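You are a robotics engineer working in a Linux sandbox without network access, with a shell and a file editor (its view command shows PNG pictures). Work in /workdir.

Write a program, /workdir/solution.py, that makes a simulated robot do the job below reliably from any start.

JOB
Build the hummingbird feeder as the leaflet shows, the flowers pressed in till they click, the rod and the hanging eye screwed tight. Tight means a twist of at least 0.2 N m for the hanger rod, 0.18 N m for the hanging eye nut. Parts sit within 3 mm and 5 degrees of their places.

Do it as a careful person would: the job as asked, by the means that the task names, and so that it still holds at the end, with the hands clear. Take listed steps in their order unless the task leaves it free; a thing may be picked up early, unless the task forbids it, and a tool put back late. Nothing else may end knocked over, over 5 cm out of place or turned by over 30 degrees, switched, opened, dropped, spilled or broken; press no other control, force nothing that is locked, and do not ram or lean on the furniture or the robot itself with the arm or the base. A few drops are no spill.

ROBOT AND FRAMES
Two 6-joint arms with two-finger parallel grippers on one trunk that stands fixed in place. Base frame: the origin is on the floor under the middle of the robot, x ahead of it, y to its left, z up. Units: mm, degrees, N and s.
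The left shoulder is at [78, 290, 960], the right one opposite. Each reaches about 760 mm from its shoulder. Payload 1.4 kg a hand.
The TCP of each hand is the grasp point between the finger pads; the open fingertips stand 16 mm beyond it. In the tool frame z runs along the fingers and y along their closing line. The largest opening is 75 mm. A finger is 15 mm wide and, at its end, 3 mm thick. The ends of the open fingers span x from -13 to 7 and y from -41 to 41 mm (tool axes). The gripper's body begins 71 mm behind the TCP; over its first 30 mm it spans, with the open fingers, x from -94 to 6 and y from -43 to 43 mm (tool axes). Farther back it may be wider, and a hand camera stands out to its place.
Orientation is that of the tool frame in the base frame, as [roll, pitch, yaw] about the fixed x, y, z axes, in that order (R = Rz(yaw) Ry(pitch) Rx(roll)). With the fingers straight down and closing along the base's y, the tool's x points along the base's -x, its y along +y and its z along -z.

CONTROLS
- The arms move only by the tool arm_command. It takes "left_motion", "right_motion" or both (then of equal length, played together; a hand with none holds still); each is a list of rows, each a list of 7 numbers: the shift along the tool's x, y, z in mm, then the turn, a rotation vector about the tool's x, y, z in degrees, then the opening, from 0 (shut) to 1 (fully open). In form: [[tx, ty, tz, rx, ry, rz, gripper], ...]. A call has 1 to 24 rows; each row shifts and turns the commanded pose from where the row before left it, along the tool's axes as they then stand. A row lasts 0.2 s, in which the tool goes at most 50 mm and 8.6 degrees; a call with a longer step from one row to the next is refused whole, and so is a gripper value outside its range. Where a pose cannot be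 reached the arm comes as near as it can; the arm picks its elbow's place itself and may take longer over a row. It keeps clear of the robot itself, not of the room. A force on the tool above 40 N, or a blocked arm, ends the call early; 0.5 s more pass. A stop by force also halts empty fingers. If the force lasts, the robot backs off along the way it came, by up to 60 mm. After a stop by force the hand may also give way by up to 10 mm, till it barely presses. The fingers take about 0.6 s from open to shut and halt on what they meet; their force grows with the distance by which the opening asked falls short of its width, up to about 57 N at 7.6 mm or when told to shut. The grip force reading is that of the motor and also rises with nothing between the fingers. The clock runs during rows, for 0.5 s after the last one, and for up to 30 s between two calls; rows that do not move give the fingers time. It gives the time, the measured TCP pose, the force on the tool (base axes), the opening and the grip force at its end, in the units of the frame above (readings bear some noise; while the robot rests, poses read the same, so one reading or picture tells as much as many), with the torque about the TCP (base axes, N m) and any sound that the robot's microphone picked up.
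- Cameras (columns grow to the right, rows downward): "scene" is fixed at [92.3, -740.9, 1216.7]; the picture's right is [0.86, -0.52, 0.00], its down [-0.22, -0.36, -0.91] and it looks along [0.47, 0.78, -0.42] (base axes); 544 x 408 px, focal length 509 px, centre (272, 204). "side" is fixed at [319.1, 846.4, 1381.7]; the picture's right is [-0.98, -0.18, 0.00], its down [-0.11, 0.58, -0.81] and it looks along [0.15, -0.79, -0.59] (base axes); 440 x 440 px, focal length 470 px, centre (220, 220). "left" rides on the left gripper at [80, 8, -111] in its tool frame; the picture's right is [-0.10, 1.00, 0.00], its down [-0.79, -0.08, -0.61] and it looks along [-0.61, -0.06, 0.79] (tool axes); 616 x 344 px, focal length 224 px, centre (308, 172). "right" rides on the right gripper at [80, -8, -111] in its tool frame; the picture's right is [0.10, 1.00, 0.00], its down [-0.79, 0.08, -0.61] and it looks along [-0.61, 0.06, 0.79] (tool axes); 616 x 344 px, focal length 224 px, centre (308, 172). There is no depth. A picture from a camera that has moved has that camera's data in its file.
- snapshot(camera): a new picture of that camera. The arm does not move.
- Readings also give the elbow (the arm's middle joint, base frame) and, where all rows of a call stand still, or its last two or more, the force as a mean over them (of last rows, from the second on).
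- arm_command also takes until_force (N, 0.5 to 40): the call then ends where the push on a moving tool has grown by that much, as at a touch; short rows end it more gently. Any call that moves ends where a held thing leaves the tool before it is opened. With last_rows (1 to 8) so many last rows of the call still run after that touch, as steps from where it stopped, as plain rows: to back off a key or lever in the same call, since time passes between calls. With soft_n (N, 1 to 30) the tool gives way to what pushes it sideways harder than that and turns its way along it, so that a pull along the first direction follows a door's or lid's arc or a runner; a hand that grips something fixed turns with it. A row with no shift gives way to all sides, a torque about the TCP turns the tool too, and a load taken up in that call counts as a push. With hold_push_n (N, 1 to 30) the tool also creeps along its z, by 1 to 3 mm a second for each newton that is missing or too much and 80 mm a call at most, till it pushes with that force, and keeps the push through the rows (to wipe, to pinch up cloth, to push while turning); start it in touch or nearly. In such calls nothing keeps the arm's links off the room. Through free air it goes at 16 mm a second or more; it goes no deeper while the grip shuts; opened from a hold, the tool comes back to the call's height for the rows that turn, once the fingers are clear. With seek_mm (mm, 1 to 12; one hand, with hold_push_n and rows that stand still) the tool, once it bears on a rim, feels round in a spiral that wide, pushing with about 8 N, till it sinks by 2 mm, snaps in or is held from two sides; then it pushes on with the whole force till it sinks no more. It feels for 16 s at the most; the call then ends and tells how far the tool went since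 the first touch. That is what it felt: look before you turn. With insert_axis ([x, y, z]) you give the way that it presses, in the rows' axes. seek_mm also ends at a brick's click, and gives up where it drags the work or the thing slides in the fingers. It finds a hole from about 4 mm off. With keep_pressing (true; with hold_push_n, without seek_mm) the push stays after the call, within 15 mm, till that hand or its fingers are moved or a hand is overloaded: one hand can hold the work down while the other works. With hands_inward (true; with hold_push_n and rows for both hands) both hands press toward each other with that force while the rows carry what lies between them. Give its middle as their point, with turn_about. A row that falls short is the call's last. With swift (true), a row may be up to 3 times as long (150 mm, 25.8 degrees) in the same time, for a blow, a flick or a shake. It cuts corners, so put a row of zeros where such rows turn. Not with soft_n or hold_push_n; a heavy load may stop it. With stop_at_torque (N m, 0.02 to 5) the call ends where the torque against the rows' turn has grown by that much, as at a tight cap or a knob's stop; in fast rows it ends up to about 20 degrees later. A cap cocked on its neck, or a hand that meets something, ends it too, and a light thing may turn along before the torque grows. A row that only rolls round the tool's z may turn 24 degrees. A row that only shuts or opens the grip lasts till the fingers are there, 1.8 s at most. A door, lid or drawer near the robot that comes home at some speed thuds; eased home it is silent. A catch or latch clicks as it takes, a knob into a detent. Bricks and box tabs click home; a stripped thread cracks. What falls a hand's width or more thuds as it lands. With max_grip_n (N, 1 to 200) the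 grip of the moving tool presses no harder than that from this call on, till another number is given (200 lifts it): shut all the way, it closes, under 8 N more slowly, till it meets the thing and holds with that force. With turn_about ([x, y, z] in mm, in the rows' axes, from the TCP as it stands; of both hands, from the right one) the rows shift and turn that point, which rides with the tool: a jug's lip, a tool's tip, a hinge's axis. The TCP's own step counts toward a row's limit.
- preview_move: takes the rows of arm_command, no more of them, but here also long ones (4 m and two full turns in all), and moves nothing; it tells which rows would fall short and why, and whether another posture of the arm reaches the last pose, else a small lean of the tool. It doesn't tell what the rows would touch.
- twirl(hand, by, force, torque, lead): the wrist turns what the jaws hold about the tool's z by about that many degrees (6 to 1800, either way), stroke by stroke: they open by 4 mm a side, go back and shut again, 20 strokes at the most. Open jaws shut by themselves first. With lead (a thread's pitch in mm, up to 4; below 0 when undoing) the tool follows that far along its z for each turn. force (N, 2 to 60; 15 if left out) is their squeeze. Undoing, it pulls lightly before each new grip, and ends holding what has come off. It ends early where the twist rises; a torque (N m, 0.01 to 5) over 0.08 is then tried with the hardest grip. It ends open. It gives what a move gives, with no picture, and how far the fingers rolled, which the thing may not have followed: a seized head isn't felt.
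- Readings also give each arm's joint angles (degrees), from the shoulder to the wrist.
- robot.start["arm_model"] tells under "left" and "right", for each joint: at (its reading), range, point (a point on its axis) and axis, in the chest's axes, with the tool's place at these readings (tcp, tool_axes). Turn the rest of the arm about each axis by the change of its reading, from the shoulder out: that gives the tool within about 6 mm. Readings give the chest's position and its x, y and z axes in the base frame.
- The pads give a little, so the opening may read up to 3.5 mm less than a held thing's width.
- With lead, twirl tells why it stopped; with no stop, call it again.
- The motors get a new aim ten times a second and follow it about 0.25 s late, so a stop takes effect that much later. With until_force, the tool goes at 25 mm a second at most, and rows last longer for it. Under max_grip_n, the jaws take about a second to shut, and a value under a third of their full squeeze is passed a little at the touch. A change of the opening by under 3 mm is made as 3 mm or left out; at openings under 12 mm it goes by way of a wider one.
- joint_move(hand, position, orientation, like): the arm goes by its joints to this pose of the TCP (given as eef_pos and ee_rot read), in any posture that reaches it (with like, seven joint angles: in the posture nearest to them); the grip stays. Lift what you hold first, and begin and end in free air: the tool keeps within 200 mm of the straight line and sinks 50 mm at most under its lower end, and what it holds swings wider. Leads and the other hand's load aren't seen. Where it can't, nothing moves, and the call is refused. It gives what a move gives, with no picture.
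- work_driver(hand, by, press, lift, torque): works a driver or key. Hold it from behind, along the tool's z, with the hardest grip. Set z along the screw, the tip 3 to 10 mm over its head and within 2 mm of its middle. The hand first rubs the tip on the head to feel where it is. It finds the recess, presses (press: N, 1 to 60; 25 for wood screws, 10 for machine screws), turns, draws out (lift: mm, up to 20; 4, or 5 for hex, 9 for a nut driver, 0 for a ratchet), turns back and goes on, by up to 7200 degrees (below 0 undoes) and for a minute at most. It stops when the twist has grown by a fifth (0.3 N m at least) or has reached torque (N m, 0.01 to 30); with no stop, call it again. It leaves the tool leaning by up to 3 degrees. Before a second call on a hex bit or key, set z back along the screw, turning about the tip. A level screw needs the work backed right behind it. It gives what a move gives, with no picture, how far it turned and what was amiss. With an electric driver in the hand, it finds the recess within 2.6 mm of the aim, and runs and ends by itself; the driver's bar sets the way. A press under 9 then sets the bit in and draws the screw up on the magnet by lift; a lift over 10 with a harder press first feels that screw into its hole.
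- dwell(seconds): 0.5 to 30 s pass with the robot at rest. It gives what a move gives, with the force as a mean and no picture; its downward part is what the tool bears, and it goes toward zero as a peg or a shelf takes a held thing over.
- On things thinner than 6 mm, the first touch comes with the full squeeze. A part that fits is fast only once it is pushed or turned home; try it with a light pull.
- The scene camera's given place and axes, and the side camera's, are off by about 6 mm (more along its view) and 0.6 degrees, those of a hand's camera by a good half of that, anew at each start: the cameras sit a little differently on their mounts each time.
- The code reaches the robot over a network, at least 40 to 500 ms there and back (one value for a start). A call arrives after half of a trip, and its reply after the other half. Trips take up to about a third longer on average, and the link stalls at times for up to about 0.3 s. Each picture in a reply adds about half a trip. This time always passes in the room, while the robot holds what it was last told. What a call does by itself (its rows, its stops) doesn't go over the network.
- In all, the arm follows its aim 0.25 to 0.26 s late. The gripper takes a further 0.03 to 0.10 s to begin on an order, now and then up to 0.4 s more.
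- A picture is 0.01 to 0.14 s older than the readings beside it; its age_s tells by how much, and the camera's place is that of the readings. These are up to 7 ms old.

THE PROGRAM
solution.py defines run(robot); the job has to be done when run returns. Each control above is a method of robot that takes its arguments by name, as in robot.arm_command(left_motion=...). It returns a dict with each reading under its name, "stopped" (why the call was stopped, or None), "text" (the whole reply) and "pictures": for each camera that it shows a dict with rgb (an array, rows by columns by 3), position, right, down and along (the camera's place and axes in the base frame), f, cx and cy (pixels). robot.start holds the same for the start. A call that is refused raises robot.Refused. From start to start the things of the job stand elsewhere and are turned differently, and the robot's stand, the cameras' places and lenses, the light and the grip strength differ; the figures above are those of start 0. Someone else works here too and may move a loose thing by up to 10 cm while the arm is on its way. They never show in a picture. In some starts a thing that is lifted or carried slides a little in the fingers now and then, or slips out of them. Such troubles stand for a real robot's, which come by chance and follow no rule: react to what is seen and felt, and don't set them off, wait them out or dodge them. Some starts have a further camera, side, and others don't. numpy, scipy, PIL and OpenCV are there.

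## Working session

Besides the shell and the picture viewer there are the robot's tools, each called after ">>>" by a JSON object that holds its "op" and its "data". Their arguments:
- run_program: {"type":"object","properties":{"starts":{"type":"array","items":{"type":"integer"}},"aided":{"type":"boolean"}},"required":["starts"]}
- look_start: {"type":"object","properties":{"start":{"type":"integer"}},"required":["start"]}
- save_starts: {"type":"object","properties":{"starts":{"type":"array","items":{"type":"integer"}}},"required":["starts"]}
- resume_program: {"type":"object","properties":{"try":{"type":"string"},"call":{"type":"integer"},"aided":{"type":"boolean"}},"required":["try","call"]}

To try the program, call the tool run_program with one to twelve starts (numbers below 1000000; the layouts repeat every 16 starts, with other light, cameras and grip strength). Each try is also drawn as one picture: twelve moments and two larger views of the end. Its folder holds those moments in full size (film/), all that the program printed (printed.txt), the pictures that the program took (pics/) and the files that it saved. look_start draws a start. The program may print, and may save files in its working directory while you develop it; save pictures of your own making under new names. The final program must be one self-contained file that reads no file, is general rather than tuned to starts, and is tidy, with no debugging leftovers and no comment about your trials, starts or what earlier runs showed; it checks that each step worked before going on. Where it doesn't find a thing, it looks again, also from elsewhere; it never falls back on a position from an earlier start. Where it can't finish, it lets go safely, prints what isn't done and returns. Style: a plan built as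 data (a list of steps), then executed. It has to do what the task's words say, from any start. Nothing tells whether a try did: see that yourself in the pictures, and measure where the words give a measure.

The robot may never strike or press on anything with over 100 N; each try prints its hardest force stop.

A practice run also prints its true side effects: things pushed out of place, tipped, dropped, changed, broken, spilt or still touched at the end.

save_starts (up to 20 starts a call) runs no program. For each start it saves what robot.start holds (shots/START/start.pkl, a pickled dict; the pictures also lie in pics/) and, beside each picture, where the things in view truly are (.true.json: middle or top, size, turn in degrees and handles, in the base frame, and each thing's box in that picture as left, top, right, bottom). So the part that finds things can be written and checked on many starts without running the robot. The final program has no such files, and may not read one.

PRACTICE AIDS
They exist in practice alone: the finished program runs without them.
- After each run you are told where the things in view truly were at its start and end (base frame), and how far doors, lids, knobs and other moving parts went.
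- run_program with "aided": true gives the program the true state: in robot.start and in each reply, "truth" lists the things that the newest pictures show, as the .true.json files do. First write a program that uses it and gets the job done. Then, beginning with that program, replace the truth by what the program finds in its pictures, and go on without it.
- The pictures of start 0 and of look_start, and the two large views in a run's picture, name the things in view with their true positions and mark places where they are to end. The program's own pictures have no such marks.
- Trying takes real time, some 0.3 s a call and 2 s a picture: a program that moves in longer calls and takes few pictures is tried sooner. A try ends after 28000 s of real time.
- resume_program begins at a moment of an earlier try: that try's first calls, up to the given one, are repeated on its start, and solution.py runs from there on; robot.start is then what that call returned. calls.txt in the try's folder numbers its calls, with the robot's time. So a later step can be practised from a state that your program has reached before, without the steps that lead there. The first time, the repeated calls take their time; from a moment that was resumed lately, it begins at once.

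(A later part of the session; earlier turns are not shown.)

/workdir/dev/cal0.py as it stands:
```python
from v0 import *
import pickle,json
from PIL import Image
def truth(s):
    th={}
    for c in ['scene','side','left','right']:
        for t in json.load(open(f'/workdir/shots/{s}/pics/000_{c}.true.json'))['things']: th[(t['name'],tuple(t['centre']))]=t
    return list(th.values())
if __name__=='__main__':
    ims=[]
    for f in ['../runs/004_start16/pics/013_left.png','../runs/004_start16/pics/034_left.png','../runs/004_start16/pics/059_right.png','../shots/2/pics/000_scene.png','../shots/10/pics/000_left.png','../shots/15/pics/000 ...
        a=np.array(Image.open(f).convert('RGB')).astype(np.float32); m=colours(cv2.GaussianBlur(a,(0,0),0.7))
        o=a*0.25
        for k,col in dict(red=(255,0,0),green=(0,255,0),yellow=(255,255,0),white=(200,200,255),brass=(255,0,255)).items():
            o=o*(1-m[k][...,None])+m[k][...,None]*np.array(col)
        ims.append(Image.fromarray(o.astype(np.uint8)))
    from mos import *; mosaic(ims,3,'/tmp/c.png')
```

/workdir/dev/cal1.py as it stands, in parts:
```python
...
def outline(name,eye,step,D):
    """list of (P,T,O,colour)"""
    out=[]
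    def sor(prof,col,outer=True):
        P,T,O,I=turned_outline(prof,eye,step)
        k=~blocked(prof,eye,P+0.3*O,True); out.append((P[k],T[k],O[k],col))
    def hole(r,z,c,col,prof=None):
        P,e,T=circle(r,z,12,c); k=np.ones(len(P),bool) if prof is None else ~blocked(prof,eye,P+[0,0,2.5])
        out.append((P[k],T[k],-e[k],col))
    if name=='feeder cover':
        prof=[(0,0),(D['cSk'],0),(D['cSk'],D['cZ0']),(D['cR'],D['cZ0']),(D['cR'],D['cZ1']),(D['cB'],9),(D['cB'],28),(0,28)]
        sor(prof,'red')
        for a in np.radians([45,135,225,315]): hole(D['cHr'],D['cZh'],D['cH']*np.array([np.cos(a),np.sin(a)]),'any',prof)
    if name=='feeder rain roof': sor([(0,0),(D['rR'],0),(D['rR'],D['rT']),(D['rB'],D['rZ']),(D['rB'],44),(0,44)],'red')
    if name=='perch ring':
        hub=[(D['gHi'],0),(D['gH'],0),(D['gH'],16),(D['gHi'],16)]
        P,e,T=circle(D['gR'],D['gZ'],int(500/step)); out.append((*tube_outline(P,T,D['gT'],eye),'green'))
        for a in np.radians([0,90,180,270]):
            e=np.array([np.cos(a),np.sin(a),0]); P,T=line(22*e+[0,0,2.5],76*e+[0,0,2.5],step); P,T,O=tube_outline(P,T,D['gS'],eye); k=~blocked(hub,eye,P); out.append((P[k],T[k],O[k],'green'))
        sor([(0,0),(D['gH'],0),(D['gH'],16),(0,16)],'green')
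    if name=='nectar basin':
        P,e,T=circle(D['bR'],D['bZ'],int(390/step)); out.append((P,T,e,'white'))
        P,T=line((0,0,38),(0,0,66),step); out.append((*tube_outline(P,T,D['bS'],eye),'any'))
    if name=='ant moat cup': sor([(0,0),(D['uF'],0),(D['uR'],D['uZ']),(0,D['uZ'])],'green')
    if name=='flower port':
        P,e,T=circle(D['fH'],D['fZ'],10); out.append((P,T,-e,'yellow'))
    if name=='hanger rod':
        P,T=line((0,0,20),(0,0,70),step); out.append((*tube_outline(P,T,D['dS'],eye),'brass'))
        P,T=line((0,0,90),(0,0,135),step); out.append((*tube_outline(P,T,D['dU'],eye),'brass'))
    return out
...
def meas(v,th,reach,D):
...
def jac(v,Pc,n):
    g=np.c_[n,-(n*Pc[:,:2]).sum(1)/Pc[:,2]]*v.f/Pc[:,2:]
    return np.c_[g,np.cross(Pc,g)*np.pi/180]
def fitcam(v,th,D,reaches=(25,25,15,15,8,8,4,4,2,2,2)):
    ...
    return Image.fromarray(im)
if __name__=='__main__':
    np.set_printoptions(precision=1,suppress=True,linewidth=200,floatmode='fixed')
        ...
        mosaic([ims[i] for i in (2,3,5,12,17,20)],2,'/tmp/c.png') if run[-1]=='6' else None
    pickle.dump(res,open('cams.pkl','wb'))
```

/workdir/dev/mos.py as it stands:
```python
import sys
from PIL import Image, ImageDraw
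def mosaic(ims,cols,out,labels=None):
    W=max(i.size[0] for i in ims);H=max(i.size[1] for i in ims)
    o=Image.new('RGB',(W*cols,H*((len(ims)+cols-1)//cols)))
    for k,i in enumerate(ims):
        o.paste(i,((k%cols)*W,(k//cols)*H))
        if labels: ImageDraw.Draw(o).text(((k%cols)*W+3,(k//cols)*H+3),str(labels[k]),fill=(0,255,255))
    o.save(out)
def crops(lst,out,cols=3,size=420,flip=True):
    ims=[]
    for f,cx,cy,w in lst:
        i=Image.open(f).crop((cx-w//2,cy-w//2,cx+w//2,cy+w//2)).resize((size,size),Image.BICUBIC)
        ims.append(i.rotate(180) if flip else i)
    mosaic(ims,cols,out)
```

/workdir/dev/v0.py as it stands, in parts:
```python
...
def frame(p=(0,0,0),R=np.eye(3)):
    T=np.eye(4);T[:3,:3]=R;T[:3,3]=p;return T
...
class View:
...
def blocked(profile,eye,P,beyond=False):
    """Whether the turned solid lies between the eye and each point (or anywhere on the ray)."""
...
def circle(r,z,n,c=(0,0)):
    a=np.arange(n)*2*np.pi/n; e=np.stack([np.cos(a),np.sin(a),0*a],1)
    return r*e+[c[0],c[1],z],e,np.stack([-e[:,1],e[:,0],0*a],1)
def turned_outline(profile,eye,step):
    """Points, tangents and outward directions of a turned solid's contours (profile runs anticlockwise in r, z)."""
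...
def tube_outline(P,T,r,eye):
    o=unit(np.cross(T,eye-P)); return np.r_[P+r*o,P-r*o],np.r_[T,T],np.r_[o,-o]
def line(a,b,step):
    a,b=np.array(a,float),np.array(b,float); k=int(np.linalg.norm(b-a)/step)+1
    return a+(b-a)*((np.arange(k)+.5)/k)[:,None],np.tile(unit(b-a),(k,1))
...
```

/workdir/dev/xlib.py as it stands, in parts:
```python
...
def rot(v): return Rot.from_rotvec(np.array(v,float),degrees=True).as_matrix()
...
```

View /tmp/c.png

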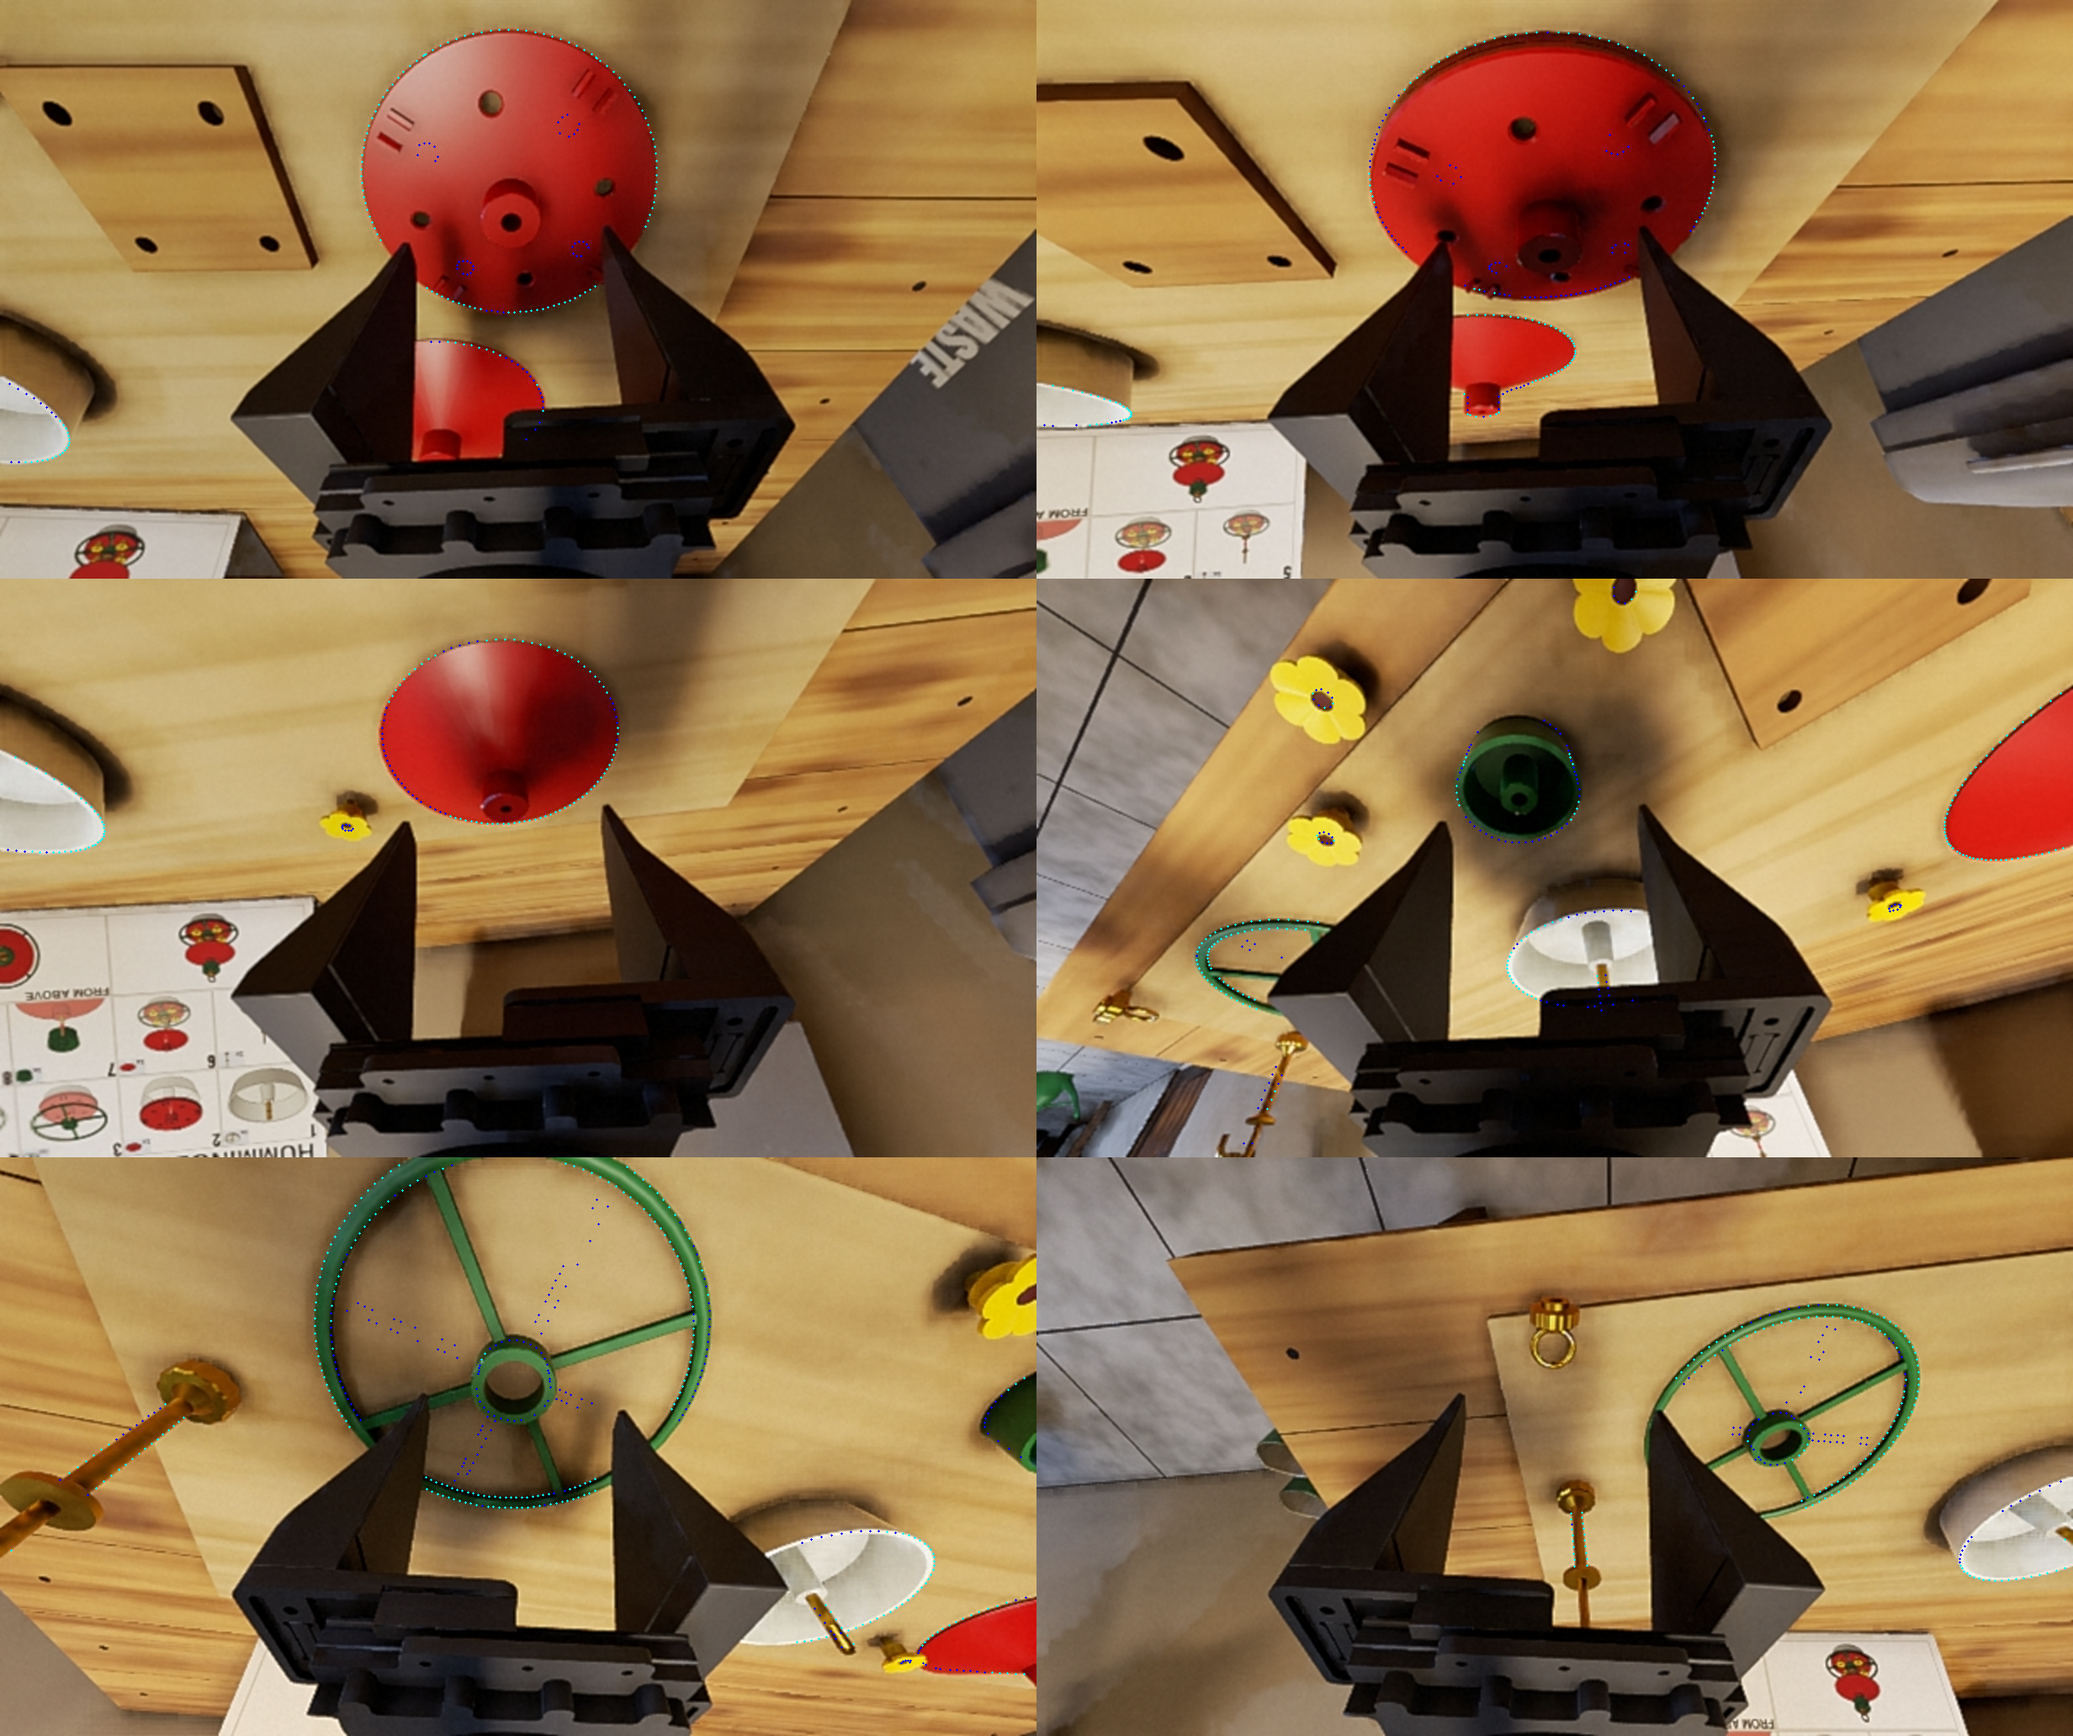

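```bash
cd /workdir/dev; cat > cal2.py <<'EOF'
import cal1
from cal1 import *
from scipy.spatial import cKDTree
D=dict(cR=66.5,cZ0=6,cZ1=10,cSk=65,cB=11.5,cH=42,cHr=4.3,cZh=10,cC=3.6,cZt=28,
 rR=72.5,rB=11.5,rZ=30,rT=1.,rC=3.5,rZt=44, gR=83.5,gT=3,gZ=3,gH=17,gHi=12,gS=2.3,gSz=4,gZt=16,
 bR=63,bZ=34,bF=55,bS=3,bRi=60,bP=7.5,bPz=36, uR=26,uF=24,uZ=28,uRi=23,uP=7.5,uPz=27,uC=3.4, fC=9.3,fP=5.7,fZ=22.5,fH=3.5,fPz=22,
 dK=13,dK0=2,dK1=10,dS=4,dC=13,dCz=80,dCt=2,dU=3,dT=139, nK=12,nK0=4,nK1=13,nN=7,nR=10,nT=2,nZ=27,nH=3 )
def outline(name,eye,step,D):
    out=[]
    def sor(prof,col,occ=()):
        P,T,O,I=turned_outline(prof,eye,step)
        k=~blocked(prof,eye,P+0.3*O,True)
        for o in occ: k&=~blocked(o,eye,P+0.3*O,True)
        out.append((P[k],T[k],O[k],col))
    def hole(r,z,c,col,prof=None,n=12,sg=-1,up=2.5):
        P,e,T=circle(r,z,n,c); k=np.ones(len(P),bool) if prof is None else ~blocked(prof,eye,P+[0,0,up])
        out.append((P[k],T[k],sg*e[k],col))
    def tube(P,T,r,col,occ=()):
        P,T,O=tube_outline(P,T,r,eye); k=np.ones(len(P),bool)
        for o in occ: k&=~blocked(o,eye,P+0.3*O,True)
        out.append((P[k],T[k],O[k],col))
    if name=='feeder cover':
        prof=[(0,0),(D['cSk'],0),(D['cSk'],D['cZ0']),(D['cR'],D['cZ0']),(D['cR'],D['cZ1']),(D['cB'],D['cZ1']+.01),(D['cB'],D['cZt']),(0,D['cZt'])]
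        sor(prof,'red')
        for a in np.radians([0,90,180,270]): hole(D['cHr'],D['cZh'],D['cH']*np.array([np.cos(a),np.sin(a)]),'any',prof)
        hole(D['cC'],D['cZt'],(0,0),'any'); hole(D['cB'],D['cZt'],(0,0),'any',n=16,sg=1)
    if name=='feeder rain roof':
        sor([(0,0),(D['rR'],0),(D['rR'],D['rT']),(D['rB'],D['rZ']),(D['rB'],D['rZt']),(0,D['rZt'])],'red'); hole(D['rC'],D['rZt'],(0,0),'any')
    if name=='perch ring':
        hub=[(0,0),(D['gH'],0),(D['gH'],D['gZt']),(0,D['gZt'])]
        P,e,T=circle(D['gR'],D['gZ'],int(500/step)); tube(P,T,D['gT'],'green',[hub])
        for a in np.radians([45,135,225,315]):
            e=np.array([np.cos(a),np.sin(a),0]); P,T=line(22*e+[0,0,D['gSz']],76*e+[0,0,D['gSz']],step); tube(P,T,D['gS'],'green',[hub])
        sor(hub,'green'); hole(D['gHi'],D['gZt'],(0,0),'any',n=20)
    if name=='nectar basin':
        P,e,T=circle(D['bR'],D['bZ'],int(390/step)); out.append((P,T,e,'white'))
        P,T=line((0,0,42),(0,0,64),step); tube(P,T,D['bS'],'any')
        prof=[(0,0),(D['bF'],0),(D['bR'],D['bZ']),(0,D['bZ'])]; P,T,O,I=turned_outline(prof,eye,step); k=I!=2; out.append((P[k],T[k],O[k],'any'))
    if name=='ant moat cup':
        sor([(0,0),(D['uF'],0),(D['uR'],D['uZ']),(0,D['uZ'])],'green'); hole(D['uRi'],D['uZ'],(0,0),'any',n=24); hole(D['uC'],D['uPz'],(0,0),'any');hole(D['uP'],D['uPz'],(0,0),'any',sg=1)
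    if name=='flower port':
        hole(D['fH'],D['fZ'],(0,0),'yellow')
        for a in np.radians(np.arange(6)*60+PH):
            u=np.array([np.cos(a),np.sin(a),0]); P,e,T=circle(D['fP'],D['fPz'],24,D['fC']*u[:2]); k=(e@u>0.3)&((e@(eye*[1,1,0]))<0.3*np.hypot(*eye[:2])); out.append((P[k],T[k],e[k],'yellow'))
    if name=='hanger rod':
        prof=[(0,D['dK0']),(D['dK'],D['dK0']),(D['dK'],D['dK1']),(8,D['dK1']),(D['dS'],D['dK1']+6),(D['dS'],D['dCz']-D['dCt']-4),(D['dC'],D['dCz']-D['dCt']),(D['dC'],D['dCz']),(D['dU'],D['dCz']),(D['dU'],D['dT']),(0,D['dT'])]
        sor(prof,'any')
    if name=='hanging eye nut':
        prof=[(0,0),(D['nN'],0),(D['nN'],D['nK0']),(D['nK'],D['nK0']),(D['nK'],D['nK1']),(0,D['nK1'])]
        sor(prof,'any'); P,e,T=circle(D['nR'],0,24); P=P[:,[0,2,1]]+[0,0,D['nZ']]; T=T[:,[0,2,1]]; k=P[:,2]>21; tube(P[k],T[k],D['nT'],'any',[prof])
        if eye[2]<-60: hole(D['nH'],0,(0,0),'any')
    return out
PH=0
cal1.outline=outline
def things(s):
    th=cal1.things(s)
    for t in truth(s):
        if 'nut' in t['name']:
            R=rot([0,0,t['yaw']])@NR; th.append((t['name'],frame(np.array(t['centre'])-19.5*R[:,2],R)))
    return th
NR=rot([0,0,-82-4])@rot([0,90,0])@rot([0,0,90])
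def finger_free(v,h):
    poly=np.zeros(v.img.shape[:2],np.uint8); P=np.array([(252,135),(252,266),(296,266),(296,240),(355,240),(355,125),(372,125),(485,240),(450,344),(165,344),(128,245),(238,135)])
    if h=='right': P=P*[-1,1]+[616,0]
    cv2.fillPoly(poly,[P],1); return 1-poly.astype(np.float32)
def pts(v,th,D,only=None):
    o={}
    for k,(name,T) in enumerate(th):
        if only and name!=only: continue
        C=inv(v.T)@T
        if C[2,3]<30: continue
        o[k]=[put(C,P) for P,_,_,_ in outline(name,inv(C)[:3,3],max(1.5,4*C[2,3]/v.f),D)]
    return o
own=dict(c='feeder cover',r='feeder rain roof',g='perch ring',b='nectar basin',u='ant moat cup',f='flower port',d='hanger rod',n='hanging eye nut')
if __name__=='__main__':
    np.set_printoptions(precision=2,suppress=True,linewidth=200,floatmode='fixed')
    res=pickle.load(open('cams.pkl','rb')); th=things(0); V=[(c,v) for run in res for c,v,_ in res[run]]
    for c,v in V: v.free=finger_free(v,c)
    keys=list(D); D0=dict(D); th0=[T.copy() for _,T in th]; nd=len(keys); npar=nd+6*len(th)+2
    for it,reach in enumerate((4,3,2,2,1.5)):
        H=np.zeros((npar,npar)); b=np.zeros(npar); back=[]; allr=[]
        for c,v in V:
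            Pc,uv,n,off,w,k,ok=meas(v,th,reach,D); g=w>0; Pc,uv,n,off,w,k=[x[g] for x in (Pc,uv,n,off,w,k)]
            Jc=jac(v,Pc,n); J=np.zeros((len(off),npar))
            for j,key in enumerate(keys):
                if not any(th[q][0]==own[key[0]] for q in set(k)): continue
                D2=dict(D); D2[key]+=0.02
                for q,Ps in pts(v,th,D2,own[key[0]]).items():
                    m=k==q
                    if m.any():
                        Q=np.concatenate(Ps); d,i=cKDTree(Q).query(Pc[m]); J[m,j]=np.where(d<0.1,((v.pix(Q[i])-uv[m])*n[m]).sum(1)/0.02,0)
            for q,(name,T) in enumerate(th):
                m=k==q; C=inv(v.T)@T; gw=Jc[m,:3]@v.T[:3,:3].T; Pw=put(v.T,Pc[m])-T[:3,3]
                J[m,nd+6*q:nd+6*q+6]=np.c_[gw,np.cross(Pw,gw)*np.pi/180]
            x=(uv-v.c); J[:,-2]=(x*n).sum(1)/v.f; J[:,-1]=(x*n).sum(1)*(x**2).sum(1)/v.f**2/100
            W=w/(1+(off/(0.25*reach))**2)/0.3**2; allr.append(off)
            A=Jc.T@(W[:,None]*Jc)+np.eye(6)*.01; B=Jc.T@(W[:,None]*J); a=Jc.T@(W*off); Ai=np.linalg.inv(A)
            H+=J.T@(W[:,None]*J)-B.T@Ai@B; b+=J.T@(W*off)-B.T@Ai@a; back.append((Ai,B,a))
        pr=np.r_[np.ones(nd)*0.5,np.tile([10,10,1000,1e4,1e4,10],len(th)),1e5,1e5]; x0=np.r_[[D[q]-D0[q] for q in keys],np.zeros(6*len(th)+2)]
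        for q,(name,T) in enumerate(th):
            x0[nd+6*q:nd+6*q+3]=T[:3,3]-th0[q][:3,3]
            if 'nut' in name: pr[nd+6*q:nd+6*q+6]=[1,1,1,.1,.1,.1]
        for key in ('cR','rR','bR','uR'): pr[keys.index(key)]=20
        x=np.linalg.solve(H+np.diag(pr),b-pr*x0); pr2=pr.copy(); pr2[-2:]=1e-3; x2=np.linalg.solve(H+np.diag(pr2),b-pr*x0)
        for j,key in enumerate(keys): D[key]+=x[j]
        for q,(name,T) in enumerate(th): T[:3,3]+=x[nd+6*q:nd+6*q+3]; T[:3,:3]=rot(x[nd+6*q+3:nd+6*q+6])@T[:3,:3]
        for (c,v),(Ai,B,a) in zip(V,back): y=Ai@(a-B@x); v.T=v.T@inv(frame(y[:3],rot(y[3:])))
        r=np.concatenate(allr); print(it,len(r),'med',np.median(abs(r)).round(3),'df,k1%',x2[-2:])
    print({k:round(float(v),1) for k,v in D.items()})
    for (n_,T),T0 in zip(th,th0): print(n_,T[:3,3]-T0[:3,3],Rot.from_matrix(T[:3,:3]@T0[:3,:3].T).as_rotvec(degrees=True))
    pickle.dump((res,th,D),open('cams2.pkl','wb'))
EOF
time OMP_NUM_THREADS=1 python3 cal2.py
cat > show2.py <<'EOF'
from cal2 import *
res,th,D=pickle.load(open('cams2.pkl','rb')); V=[v for _,v,_ in res['004_start16']]
def crop(i,cx,cy,w,size=300):
    v=V[i]; M=meas(v,th,1.5,D); z=size/w
    A=np.array([[z,0,-(cx-w/2)*z],[0,z,-(cy-w/2)*z]]); im=cv2.warpAffine(v.img,A,(size,size),flags=cv2.INTER_CUBIC).clip(0,255).astype(np.uint8)
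    for u,o,ww in zip(M[1],M[3],M[4]): cv2.circle(im,tuple(np.round(A@[*u,1]).astype(int)),1,(0,255,255) if ww>0 and abs(o)<0.5 else (0,0,255),-1)
    return Image.fromarray(im).rotate(180)
mosaic([crop(*a) for a in [(3,300,100,220),(6,285,70,210),(11,140,60,100),(10,140,170,100),(11,283,100,100),(15,300,90,170),(22,308,125,70),(24,308,148,70),(21,308,128,70),(18,90,200,170),(25,322,192,170),(18,305,140,110)]],4,'/tmp/c.png')
EOF
python3 show2.py
```

```text
0 25561 med 0.653 df,k1% [0.20 0.04]
1 25846 med 0.388 df,k1% [0.12 0.05]
2 26123 med 0.266 df,k1% [0.09 0.04]
3 26397 med 0.213 df,k1% [0.13 0.02]
4 26208 med 0.182 df,k1% [0.08 0.00]
{'cR': 67.5, 'cZ0': 0.1, 'cZ1': 8.9, 'cSk': 67.4, 'cB': 12.8, 'cH': 43.9, 'cHr': 4.1, 'cZh': 9.0, 'cC': 4.3, 'cZt': 27.8, 'rR': 74.1, 'rB': 13.3, 'rZ': 24.8, 'rT': 2.0, 'rC': 3.2, 'rZt': 43.1, 'gR': 84.7, 'gT': 3.3, 'gZ': 2.9, 'gH': 18.5, 'gHi': 13.1, 'gS': 3.2, 'gSz': 2.3, 'gZt': 15.6, 'bR': 64.2, 'bZ': 33.6, 'bF': 53.4, 'bS': 3.6, 'bRi': 60.0, 'bP': 7.5, 'bPz': 36.0, 'uR': 26.7, 'uF': 23.5, 'uZ': 23.8, 'uRi': 23.7, 'uP': 8.0, 'uPz': 27.7, 'uC': 3.3, 'fC': 1.9, 'fP': 13.8, 'fZ': 21.4, 'fH': 3.5, 'fPz': 23.3, 'dK': 14.3, 'dK0': 3.1, 'dK1': 12.4, 'dS': 3.8, 'dC': 11.7, 'dCz': 79.8, 'dCt': 2.7, 'dU': 2.8, 'dT': 138.5, 'nK': 12.2, 'nK0': 4.3, 'nK1': 12.7, 'nN': 5.9, 'nR': 10.5, 'nT': 1.3, 'nZ': 26.8, 'nH': 3.1}
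nectar basin [-0.29  0.52 -0.03] [-0.02 -0.11  0.04]
feeder cover [ 0.45 -0.78 -0.01] [ 0.03  0.02 -0.06]
perch ring [-0.10  0.46  0.03] [-0.00  0.06 -0.18]
feeder rain roof [ 0.06 -0.00  0.05] [-0.04  0.03 -0.01]
ant moat cup [ 0.01  0.39 -0.04] [ 0.01  0.03 -0.00]
hanger rod [ 0.04 -0.05  0.00] [-0.06 -0.04 -0.03]
flower port [-0.02 -0.24  0.01] [0.00 0.00 0.33]
flower port [ 0.41 -0.13  0.00] [ 0.00 -0.01 -0.42]
flower port [0.40 0.03 0.03] [-0.00 -0.00 -0.11]
flower port [-0.91 -0.28 -0.04] [ 0.01 -0.01  1.10]
hanging eye nut [-0.39  0.79 -0.67] [ 0.62 -0.01 -1.29]
real	0m26.972s
user	0m24.298s
sys	0m2.650s
```

View /tmp/c.png

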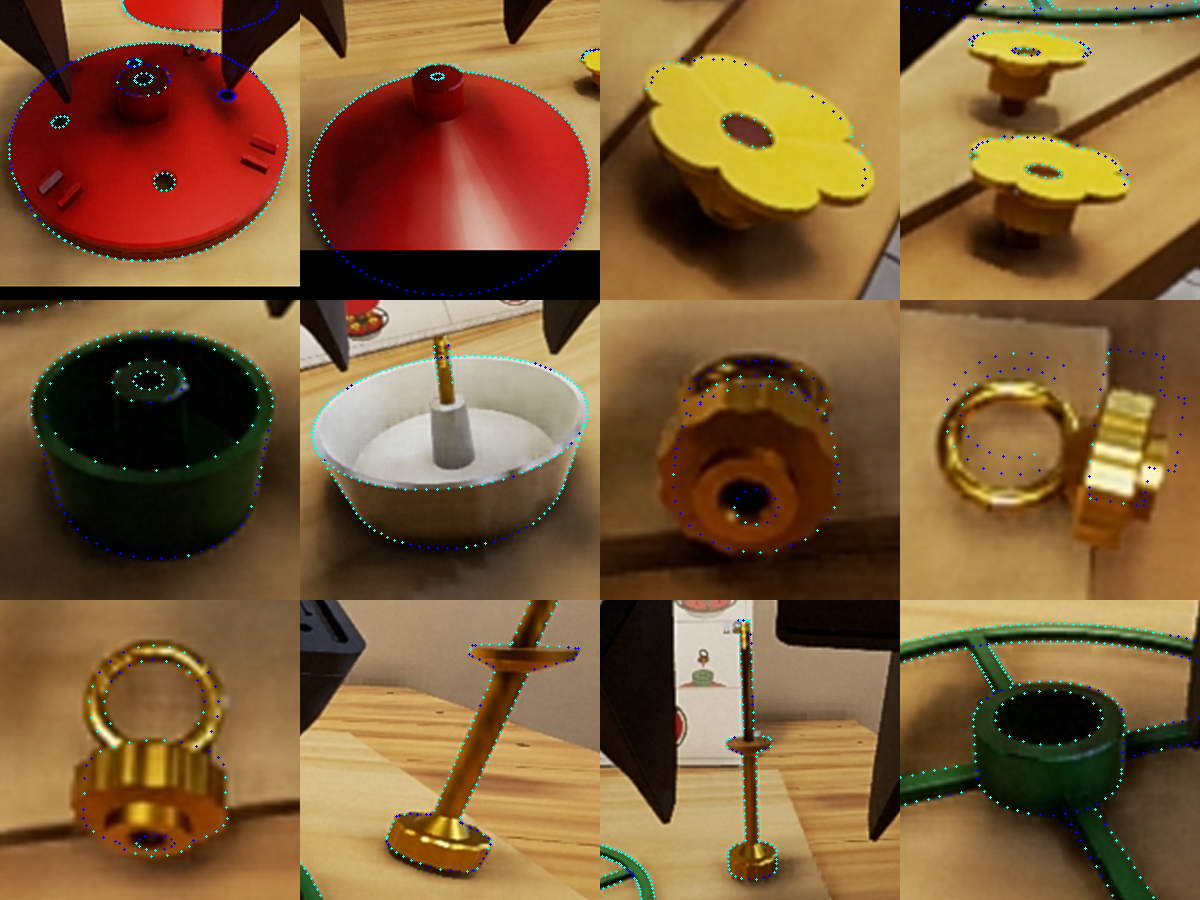

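```bash
cd /workdir/dev; cat > cal3.py <<'EOF'
import re
s=open('cal2.py').read()
s=s.replace("PH=0","PH=30").replace("res=pickle.load(open('cams.pkl','rb')); th=things(0);","res,th,D1=pickle.load(open('cams2.pkl','rb')); D.update(D1); D.update(fC=9.,fP=7.,nK=13.5,nN=7,nR=11,nT=1.8,dC=13.5,cZ0=2,uZ=24); fix(res,th);")
s=s.replace("if __name__","""def fix(res,th):
    for run in res:
        L=res[run]
        for i in (23,24):
            v=L[i][1]; v.free=finger_free(v,'right'); v.T=v.T0@inv(L[21][1].T0)@L[21][1].T; fitcam(v,[t for t in th],D,(12,12,8,8,4,4,2,2))
if __name__""").replace("open('cams2.pkl','wb')","open('cams3.pkl','wb')").replace("(4,3,2,2,1.5)","(3,3,2,2,2,1.5,1.5)").replace("pr[keys.index(key)]=20","pass")
open('cal3r.py','w').write(s)
EOF
python3 cal3.py; OMP_NUM_THREADS=1 python3 cal3r.py | grep -v '^[0-5]'; sed -i 's/from cal2 /from cal3r /; s/cams2/cams3/' show2.py; sed -i 's/mosaic(\[crop.*/mosaic([crop(*a) for a in [(11,140,60,100),(10,140,170,100),(9,292,130,70),(22,308,125,70),(24,308,148,70),(21,308,128,70),(18,90,200,170),(3,360,70,80)]],4,"\/tmp\/c.png")/' show2.py; python3 show2.py
cat > cal4.py <<'EOF'
from cal3r import *
from scipy.optimize import least_squares
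np.set_printoptions(precision=2,suppress=True,linewidth=200,floatmode='fixed')
res,th,D=pickle.load(open('cams3.pkl','rb'))
def vec(T): return np.r_[T[:3,3],Rot.from_matrix(T[:3,:3]).as_rotvec(degrees=True)]
def mat(x): return frame(x[:3],rot(x[3:]))
MOUNT={}
for run in res:
    st=pickle.load(open(f'/workdir/runs/{run}/log.pkl','rb'))[0][2]
    for h in ('left','right'):
        K=Kin(st,h); p=st['pictures'][h]; Tt=frame(st[h+'_eef_pos'],Rot.from_euler('xyz',st[h+'_ee_rot'],degrees=True).as_matrix()); M=inv(Tt)@View(p).T0
        data=[]
        for c,v,last in res[run]:
            if c!=h: continue
            Tr=v.T0@inv(M); q,_=K.ik(Tr[:3,3],Tr[:3,:3],np.array(last[h+'_joint angles'])[[0,1,3,4,5,6]],False); data.append((q,v.T@inv(M),Tr))
        def grav(q):
            p,R,P,A=K.fk(q,True); cm=[(P[1]+P[2])/2,(P[2]+P[3])/2,P[3],P[4],(P[5]+p)/2+R@[-20,0,-30]]; ms=[1.5,1.,.45,.4,.7]
            return np.array([sum(A[j]@np.cross(cm[i]-P[j],[0,0,-9.8e-3*ms[i]]) for i in range(max(j-1,0),5)) for j in range(6)])
        for mode in ('tool','joint','tool+joint','tool+joint+flex'):
            def f(x):
                r=[]
                for q,Tt,Tr in data:
                    q2=q+x[6:12]*('joint' in mode)+x[12:18]*grav(q)*('flex' in mode)
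                    e=vec(inv(frame(*K.fk(q2))@mat(x[:6]*('tool' in mode)))@Tt); r.append(e*[1,1,1,3,3,3])
                return np.r_[np.concatenate(r),x*0.1]
            s=least_squares(f,np.zeros(18),loss='soft_l1'); e=s.fun[:-18].reshape(-1,6)/[1,1,1,3,3,3]
            print(run,h,mode,'rms',e.std(0),'x',s.x[:6] if 'tool' in mode else '',s.x[6:12] if 'joint' in mode else '',s.x[12:] if 'flex' in mode else '')
EOF
python3 cal4.py
```

```text
6 26539 med 0.15 df,k1% [ 0.08 -0.02]
{'cR': 67.5, 'cZ0': 0.1, 'cZ1': 9.0, 'cSk': 67.5, 'cB': 12.8, 'cH': 44.0, 'cHr': 4.1, 'cZh': 9.0, 'cC': 4.4, 'cZt': 27.8, 'rR': 74.2, 'rB': 13.4, 'rZ': 24.7, 'rT': 2.0, 'rC': 3.2, 'rZt': 43.2, 'gR': 84.7, 'gT': 3.3, 'gZ': 2.8, 'gH': 18.6, 'gHi': 13.1, 'gS': 3.2, 'gSz': 2.2, 'gZt': 15.5, 'bR': 64.2, 'bZ': 33.6, 'bF': 53.4, 'bS': 3.6, 'bRi': 60.0, 'bP': 7.5, 'bPz': 36.0, 'uR': 26.7, 'uF': 23.7, 'uZ': 23.7, 'uRi': 23.7, 'uP': 8.0, 'uPz': 27.7, 'uC': 3.3, 'fC': 9.3, 'fP': 7.2, 'fZ': 21.3, 'fH': 3.5, 'fPz': 23.3, 'dK': 14.4, 'dK0': 3.5, 'dK1': 12.6, 'dS': 3.8, 'dC': 11.7, 'dCz': 79.6, 'dCt': 3.0, 'dU': 2.8, 'dT': 138.2, 'nK': 13.1, 'nK0': 4.2, 'nK1': 11.4, 'nN': 7.2, 'nR': 11.1, 'nT': 1.5, 'nZ': 26.6, 'nH': 4.1}
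nectar basin [ 0.03 -0.05  0.01] [ 0.02 -0.07  0.04]
feeder cover [-0.13 -0.09 -0.01] [ 0.05  0.02 -0.00]
perch ring [ 0.04 -0.07  0.01] [ 0.00 -0.07  0.03]
feeder rain roof [-0.13 -0.05  0.03] [-0.02  0.03 -0.01]
ant moat cup [-0.08 -0.00 -0.04] [-0.01  0.01  0.00]
hanger rod [-0.05  0.11  0.00] [ 0.02  0.03 -0.02]
flower port [ 0.04 -0.04  0.02] [-0.00 -0.00 -0.24]
flower port [ 0.01  0.09 -0.04] [ 0.01 -0.01  0.10]
flower port [-0.02  0.03  0.04] [-0.01 -0.01  0.10]
flower port [ 0.23 -0.08 -0.02] [ 0.01  0.01 -1.30]
hanging eye nut [0.43 1.50 0.30] [ 0.46  0.25 -2.73]
004_start16 left tool rms [1.85 4.00 2.22 0.29 0.23 0.17] x [-2.57  5.95  0.84 -1.45  1.87  2.61]  
004_start16 left joint rms [2.34 4.00 1.42 0.27 0.23 0.17] x  [ 0.13  1.94 -3.56  3.30  1.55 -2.48] 
004_start16 left tool+joint rms [1.11 3.95 1.38 0.22 0.24 0.17] x [-12.57   4.20  -2.26   0.21  -1.72  -0.43] [ 0.66  1.65 -1.79  3.70  1.95 -2.34] 
004_start16 left tool+joint+flex rms [0.76 3.95 1.24 0.22 0.20 0.17] x [-12.20   2.97  -1.73   0.68  -1.91  -0.05] [ 0.64  2.37 -1.96  3.83  2.41 -1.97] [-0.00 -0.06 -0.05  0.60  3.41  0.02]
004_start16 right tool rms [1.36 1.71 0.83 0.38 0.46 0.21] x [ 2.57 -1.23 -0.26 -0.14  1.08  6.71]  
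004_start16 right joint rms [1.71 1.40 0.61 0.23 0.27 0.25] x  [-1.04  0.43 -0.64  1.26 -0.51  5.70] 
004_start16 right tool+joint rms [0.79 0.67 0.96 0.15 0.17 0.25] x [ 2.93 -0.33 -3.03  0.60  0.30  3.07] [-0.90  1.03 -0.95  0.63 -1.00  2.78] 
004_start16 right tool+joint+flex rms [0.54 0.64 0.47 0.16 0.12 0.25] x [ 2.70 -0.36 -2.22  0.59  0.22  3.09] [-0.89  1.53 -1.05  0.72 -0.99  2.77] [-0.00 -0.06 -0.01  0.41 -2.98  0.02]
004_start0 left tool rms [1.97 3.89 2.15 0.33 0.18 0.16] x [-2.33  2.28  4.99 -1.57  1.87  2.78]  
004_start0 left joint rms [1.84 3.88 1.34 0.27 0.18 0.16] x  [ 0.58  2.50 -3.54  2.75  1.79 -2.22] 
004_start0 left tool+joint rms [1.19 3.87 1.28 0.27 0.18 0.16] x [-5.94  2.03  0.73 -0.12 -0.15  0.28] [ 0.71  1.72 -1.90  2.18  1.70 -1.80] 
004_start0 left tool+joint+flex rms [0.75 3.87 1.08 0.27 0.18 0.16] x [-5.85  1.60  0.63  0.03 -0.43  0.43] [ 0.71  2.81 -2.34  2.38  1.86 -1.65] [ 0.00 -0.09  0.01  0.48 -1.23 -0.01]
004_start0 right tool rms [3.97 4.74 0.91 1.18 1.14 1.52] x [-6.21  1.04  4.37 -0.16  0.49  6.37]  
004_start0 right joint rms [4.27 5.10 1.21 1.18 1.10 1.50] x  [-0.65  1.82 -2.11  0.65 -0.38  5.75] 
004_start0 right tool+joint rms [3.66 4.62 1.10 1.18 1.08 1.50] x [-5.74  2.08  1.00  0.50 -0.24  1.90] [-0.86  1.04 -0.81  0.42 -0.91  3.63] 
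004_start0 right tool+joint+flex rms [3.06 4.55 0.57 1.19 1.20 1.50] x [-5.62  2.02  1.66  0.49 -0.26  1.93] [-0.85  1.58 -0.45  0.47 -0.90  3.61] [ 0.00 -0.06 -0.12  0.57 -1.05  0.02]
```

View /tmp/c.png

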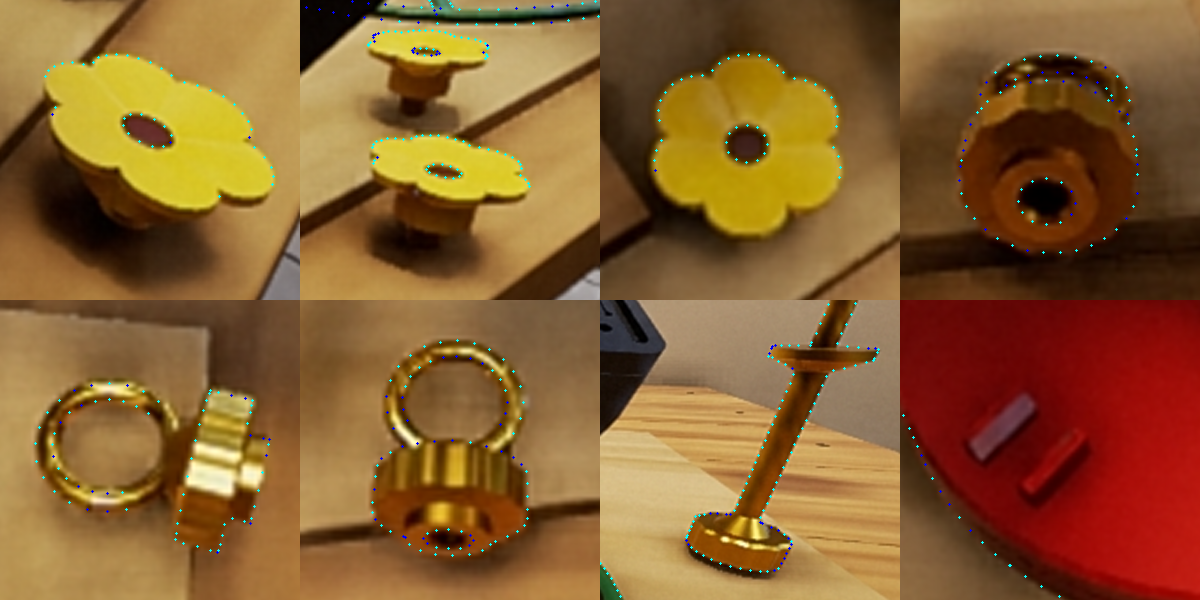

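```bash
cd /workdir/dev; cat >> cal4.py <<'EOF'
        if run[-1]=='6':
            for (q,Tt,Tr),ee in zip(data,e): print('   ',q.round(0),ee)
EOF
python3 cal4.py | grep '^   '
```

```text
    [  0.00  16.00 105.00  60.00  90.00  -0.00] [ 1.59 -2.02  0.41 -0.01 -0.44 -0.13]
    [-10.00  42.00  80.00  57.00  90.00  -1.00] [-0.80 -5.61 -2.08  0.24 -0.07  0.15]
    [-10.00  45.00  82.00  52.00  90.00  -0.00] [-0.46 -5.72 -2.70  0.25  0.03  0.10]
    [-10.00  29.00 116.00  12.00  90.00  -1.00] [ 0.41 -5.31 -0.57  0.28 -0.05 -0.11]
    [-10.00  22.00 112.00  22.00  90.00  -1.00] [ 0.79 -5.16  0.46  0.26 -0.21 -0.04]
    [-3.00 41.00 79.00 34.00 90.00 -0.00] [-0.36 -2.05  0.15  0.09 -0.31 -0.34]
    [-3.00 44.00 82.00 18.00 90.00 -0.00] [-1.40 -1.45  0.82  0.39 -0.08 -0.15]
    [ 6.00 43.00 78.00 36.00 90.00 -0.00] [-0.32 -1.61  1.39  0.04  0.08 -0.03]
    [23.00 37.00 88.00 56.00 90.00 -0.00] [-0.75  2.41 -0.11 -0.20  0.02 -0.00]
    [23.00 40.00 93.00 46.00 90.00 -0.00] [ 0.05  2.67 -2.40 -0.19  0.14  0.04]
    [ 23.00  22.00 130.00  -1.00  90.00   0.00] [ 0.30  2.34 -0.04 -0.10 -0.12  0.26]
    [ 30.00  29.00 114.00   6.00  90.00   0.00] [ 0.05  5.86 -0.34 -0.27 -0.06  0.03]
    [30.00 42.00 86.00 40.00 90.00  0.00] [ 0.07  5.69 -1.14 -0.28  0.17 -0.14]
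    [30.00 41.00 80.00 52.00 90.00  0.00] [ 0.53  5.27  0.90 -0.26  0.27 -0.13]
    [28.00 48.00 66.00 41.00 90.00  0.00] [-0.61  1.54  0.75 -0.14  0.29  0.24]
    [28.00 37.00 98.00  3.00 90.00  0.00] [ 1.26  1.67  1.32 -0.01  0.23  0.32]
    [16.00 52.00 58.00 69.00 90.00  1.00] [-0.77  0.41  0.11  0.25  0.06 -0.16]
    [16.00 56.00 64.00 59.00 90.00  1.00] [-0.08  0.04 -0.27  0.27  0.24 -0.21]
    [ 16.00  35.00 110.00   6.00  90.00   1.00] [ 0.85 -0.20 -0.59 -0.10  0.17 -0.21]
    [16.00 31.00 97.00 44.00 90.00  0.00] [ 0.78 -0.13  0.33  0.12  0.04 -0.28]
    [-4.00 30.00 98.00 52.00 90.00  0.00] [-0.67  1.02  0.66 -0.06 -0.17 -0.03]
    [ -4.00  34.00 104.00  41.00  90.00   0.00] [-0.40  0.87 -0.61 -0.11  0.01 -0.06]
    [ -4.00  16.00 138.00  -3.00  90.00   0.00] [-0.48  0.94  0.38 -0.38 -0.06  0.09]
    [  3.00  28.00 115.00  36.00  89.00 -72.00] [ 0.54  0.34 -0.74 -0.02 -0.11  0.12]
    [-11.00  30.00 114.00  37.00  90.00  72.00] [ 0.76 -0.20  0.40  0.01 -0.03 -0.41]
    [ -3.00  18.00 126.00   3.00  91.00   1.00] [-0.18 -0.71  0.49 -0.08 -0.06  0.43]
    [ -3.00  11.00 122.00  13.00  91.00   1.00] [ 0.11 -0.81  0.38 -0.09 -0.14  0.35]
    [-3.00 26.00 80.00 63.00 90.00  1.00] [ 0.11 -0.97 -0.24  0.06 -0.06  0.21]
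    [-3.00 39.00 64.00 62.00 90.00  0.00] [-0.31 -0.41 -0.45  0.09  0.16  0.22]
```

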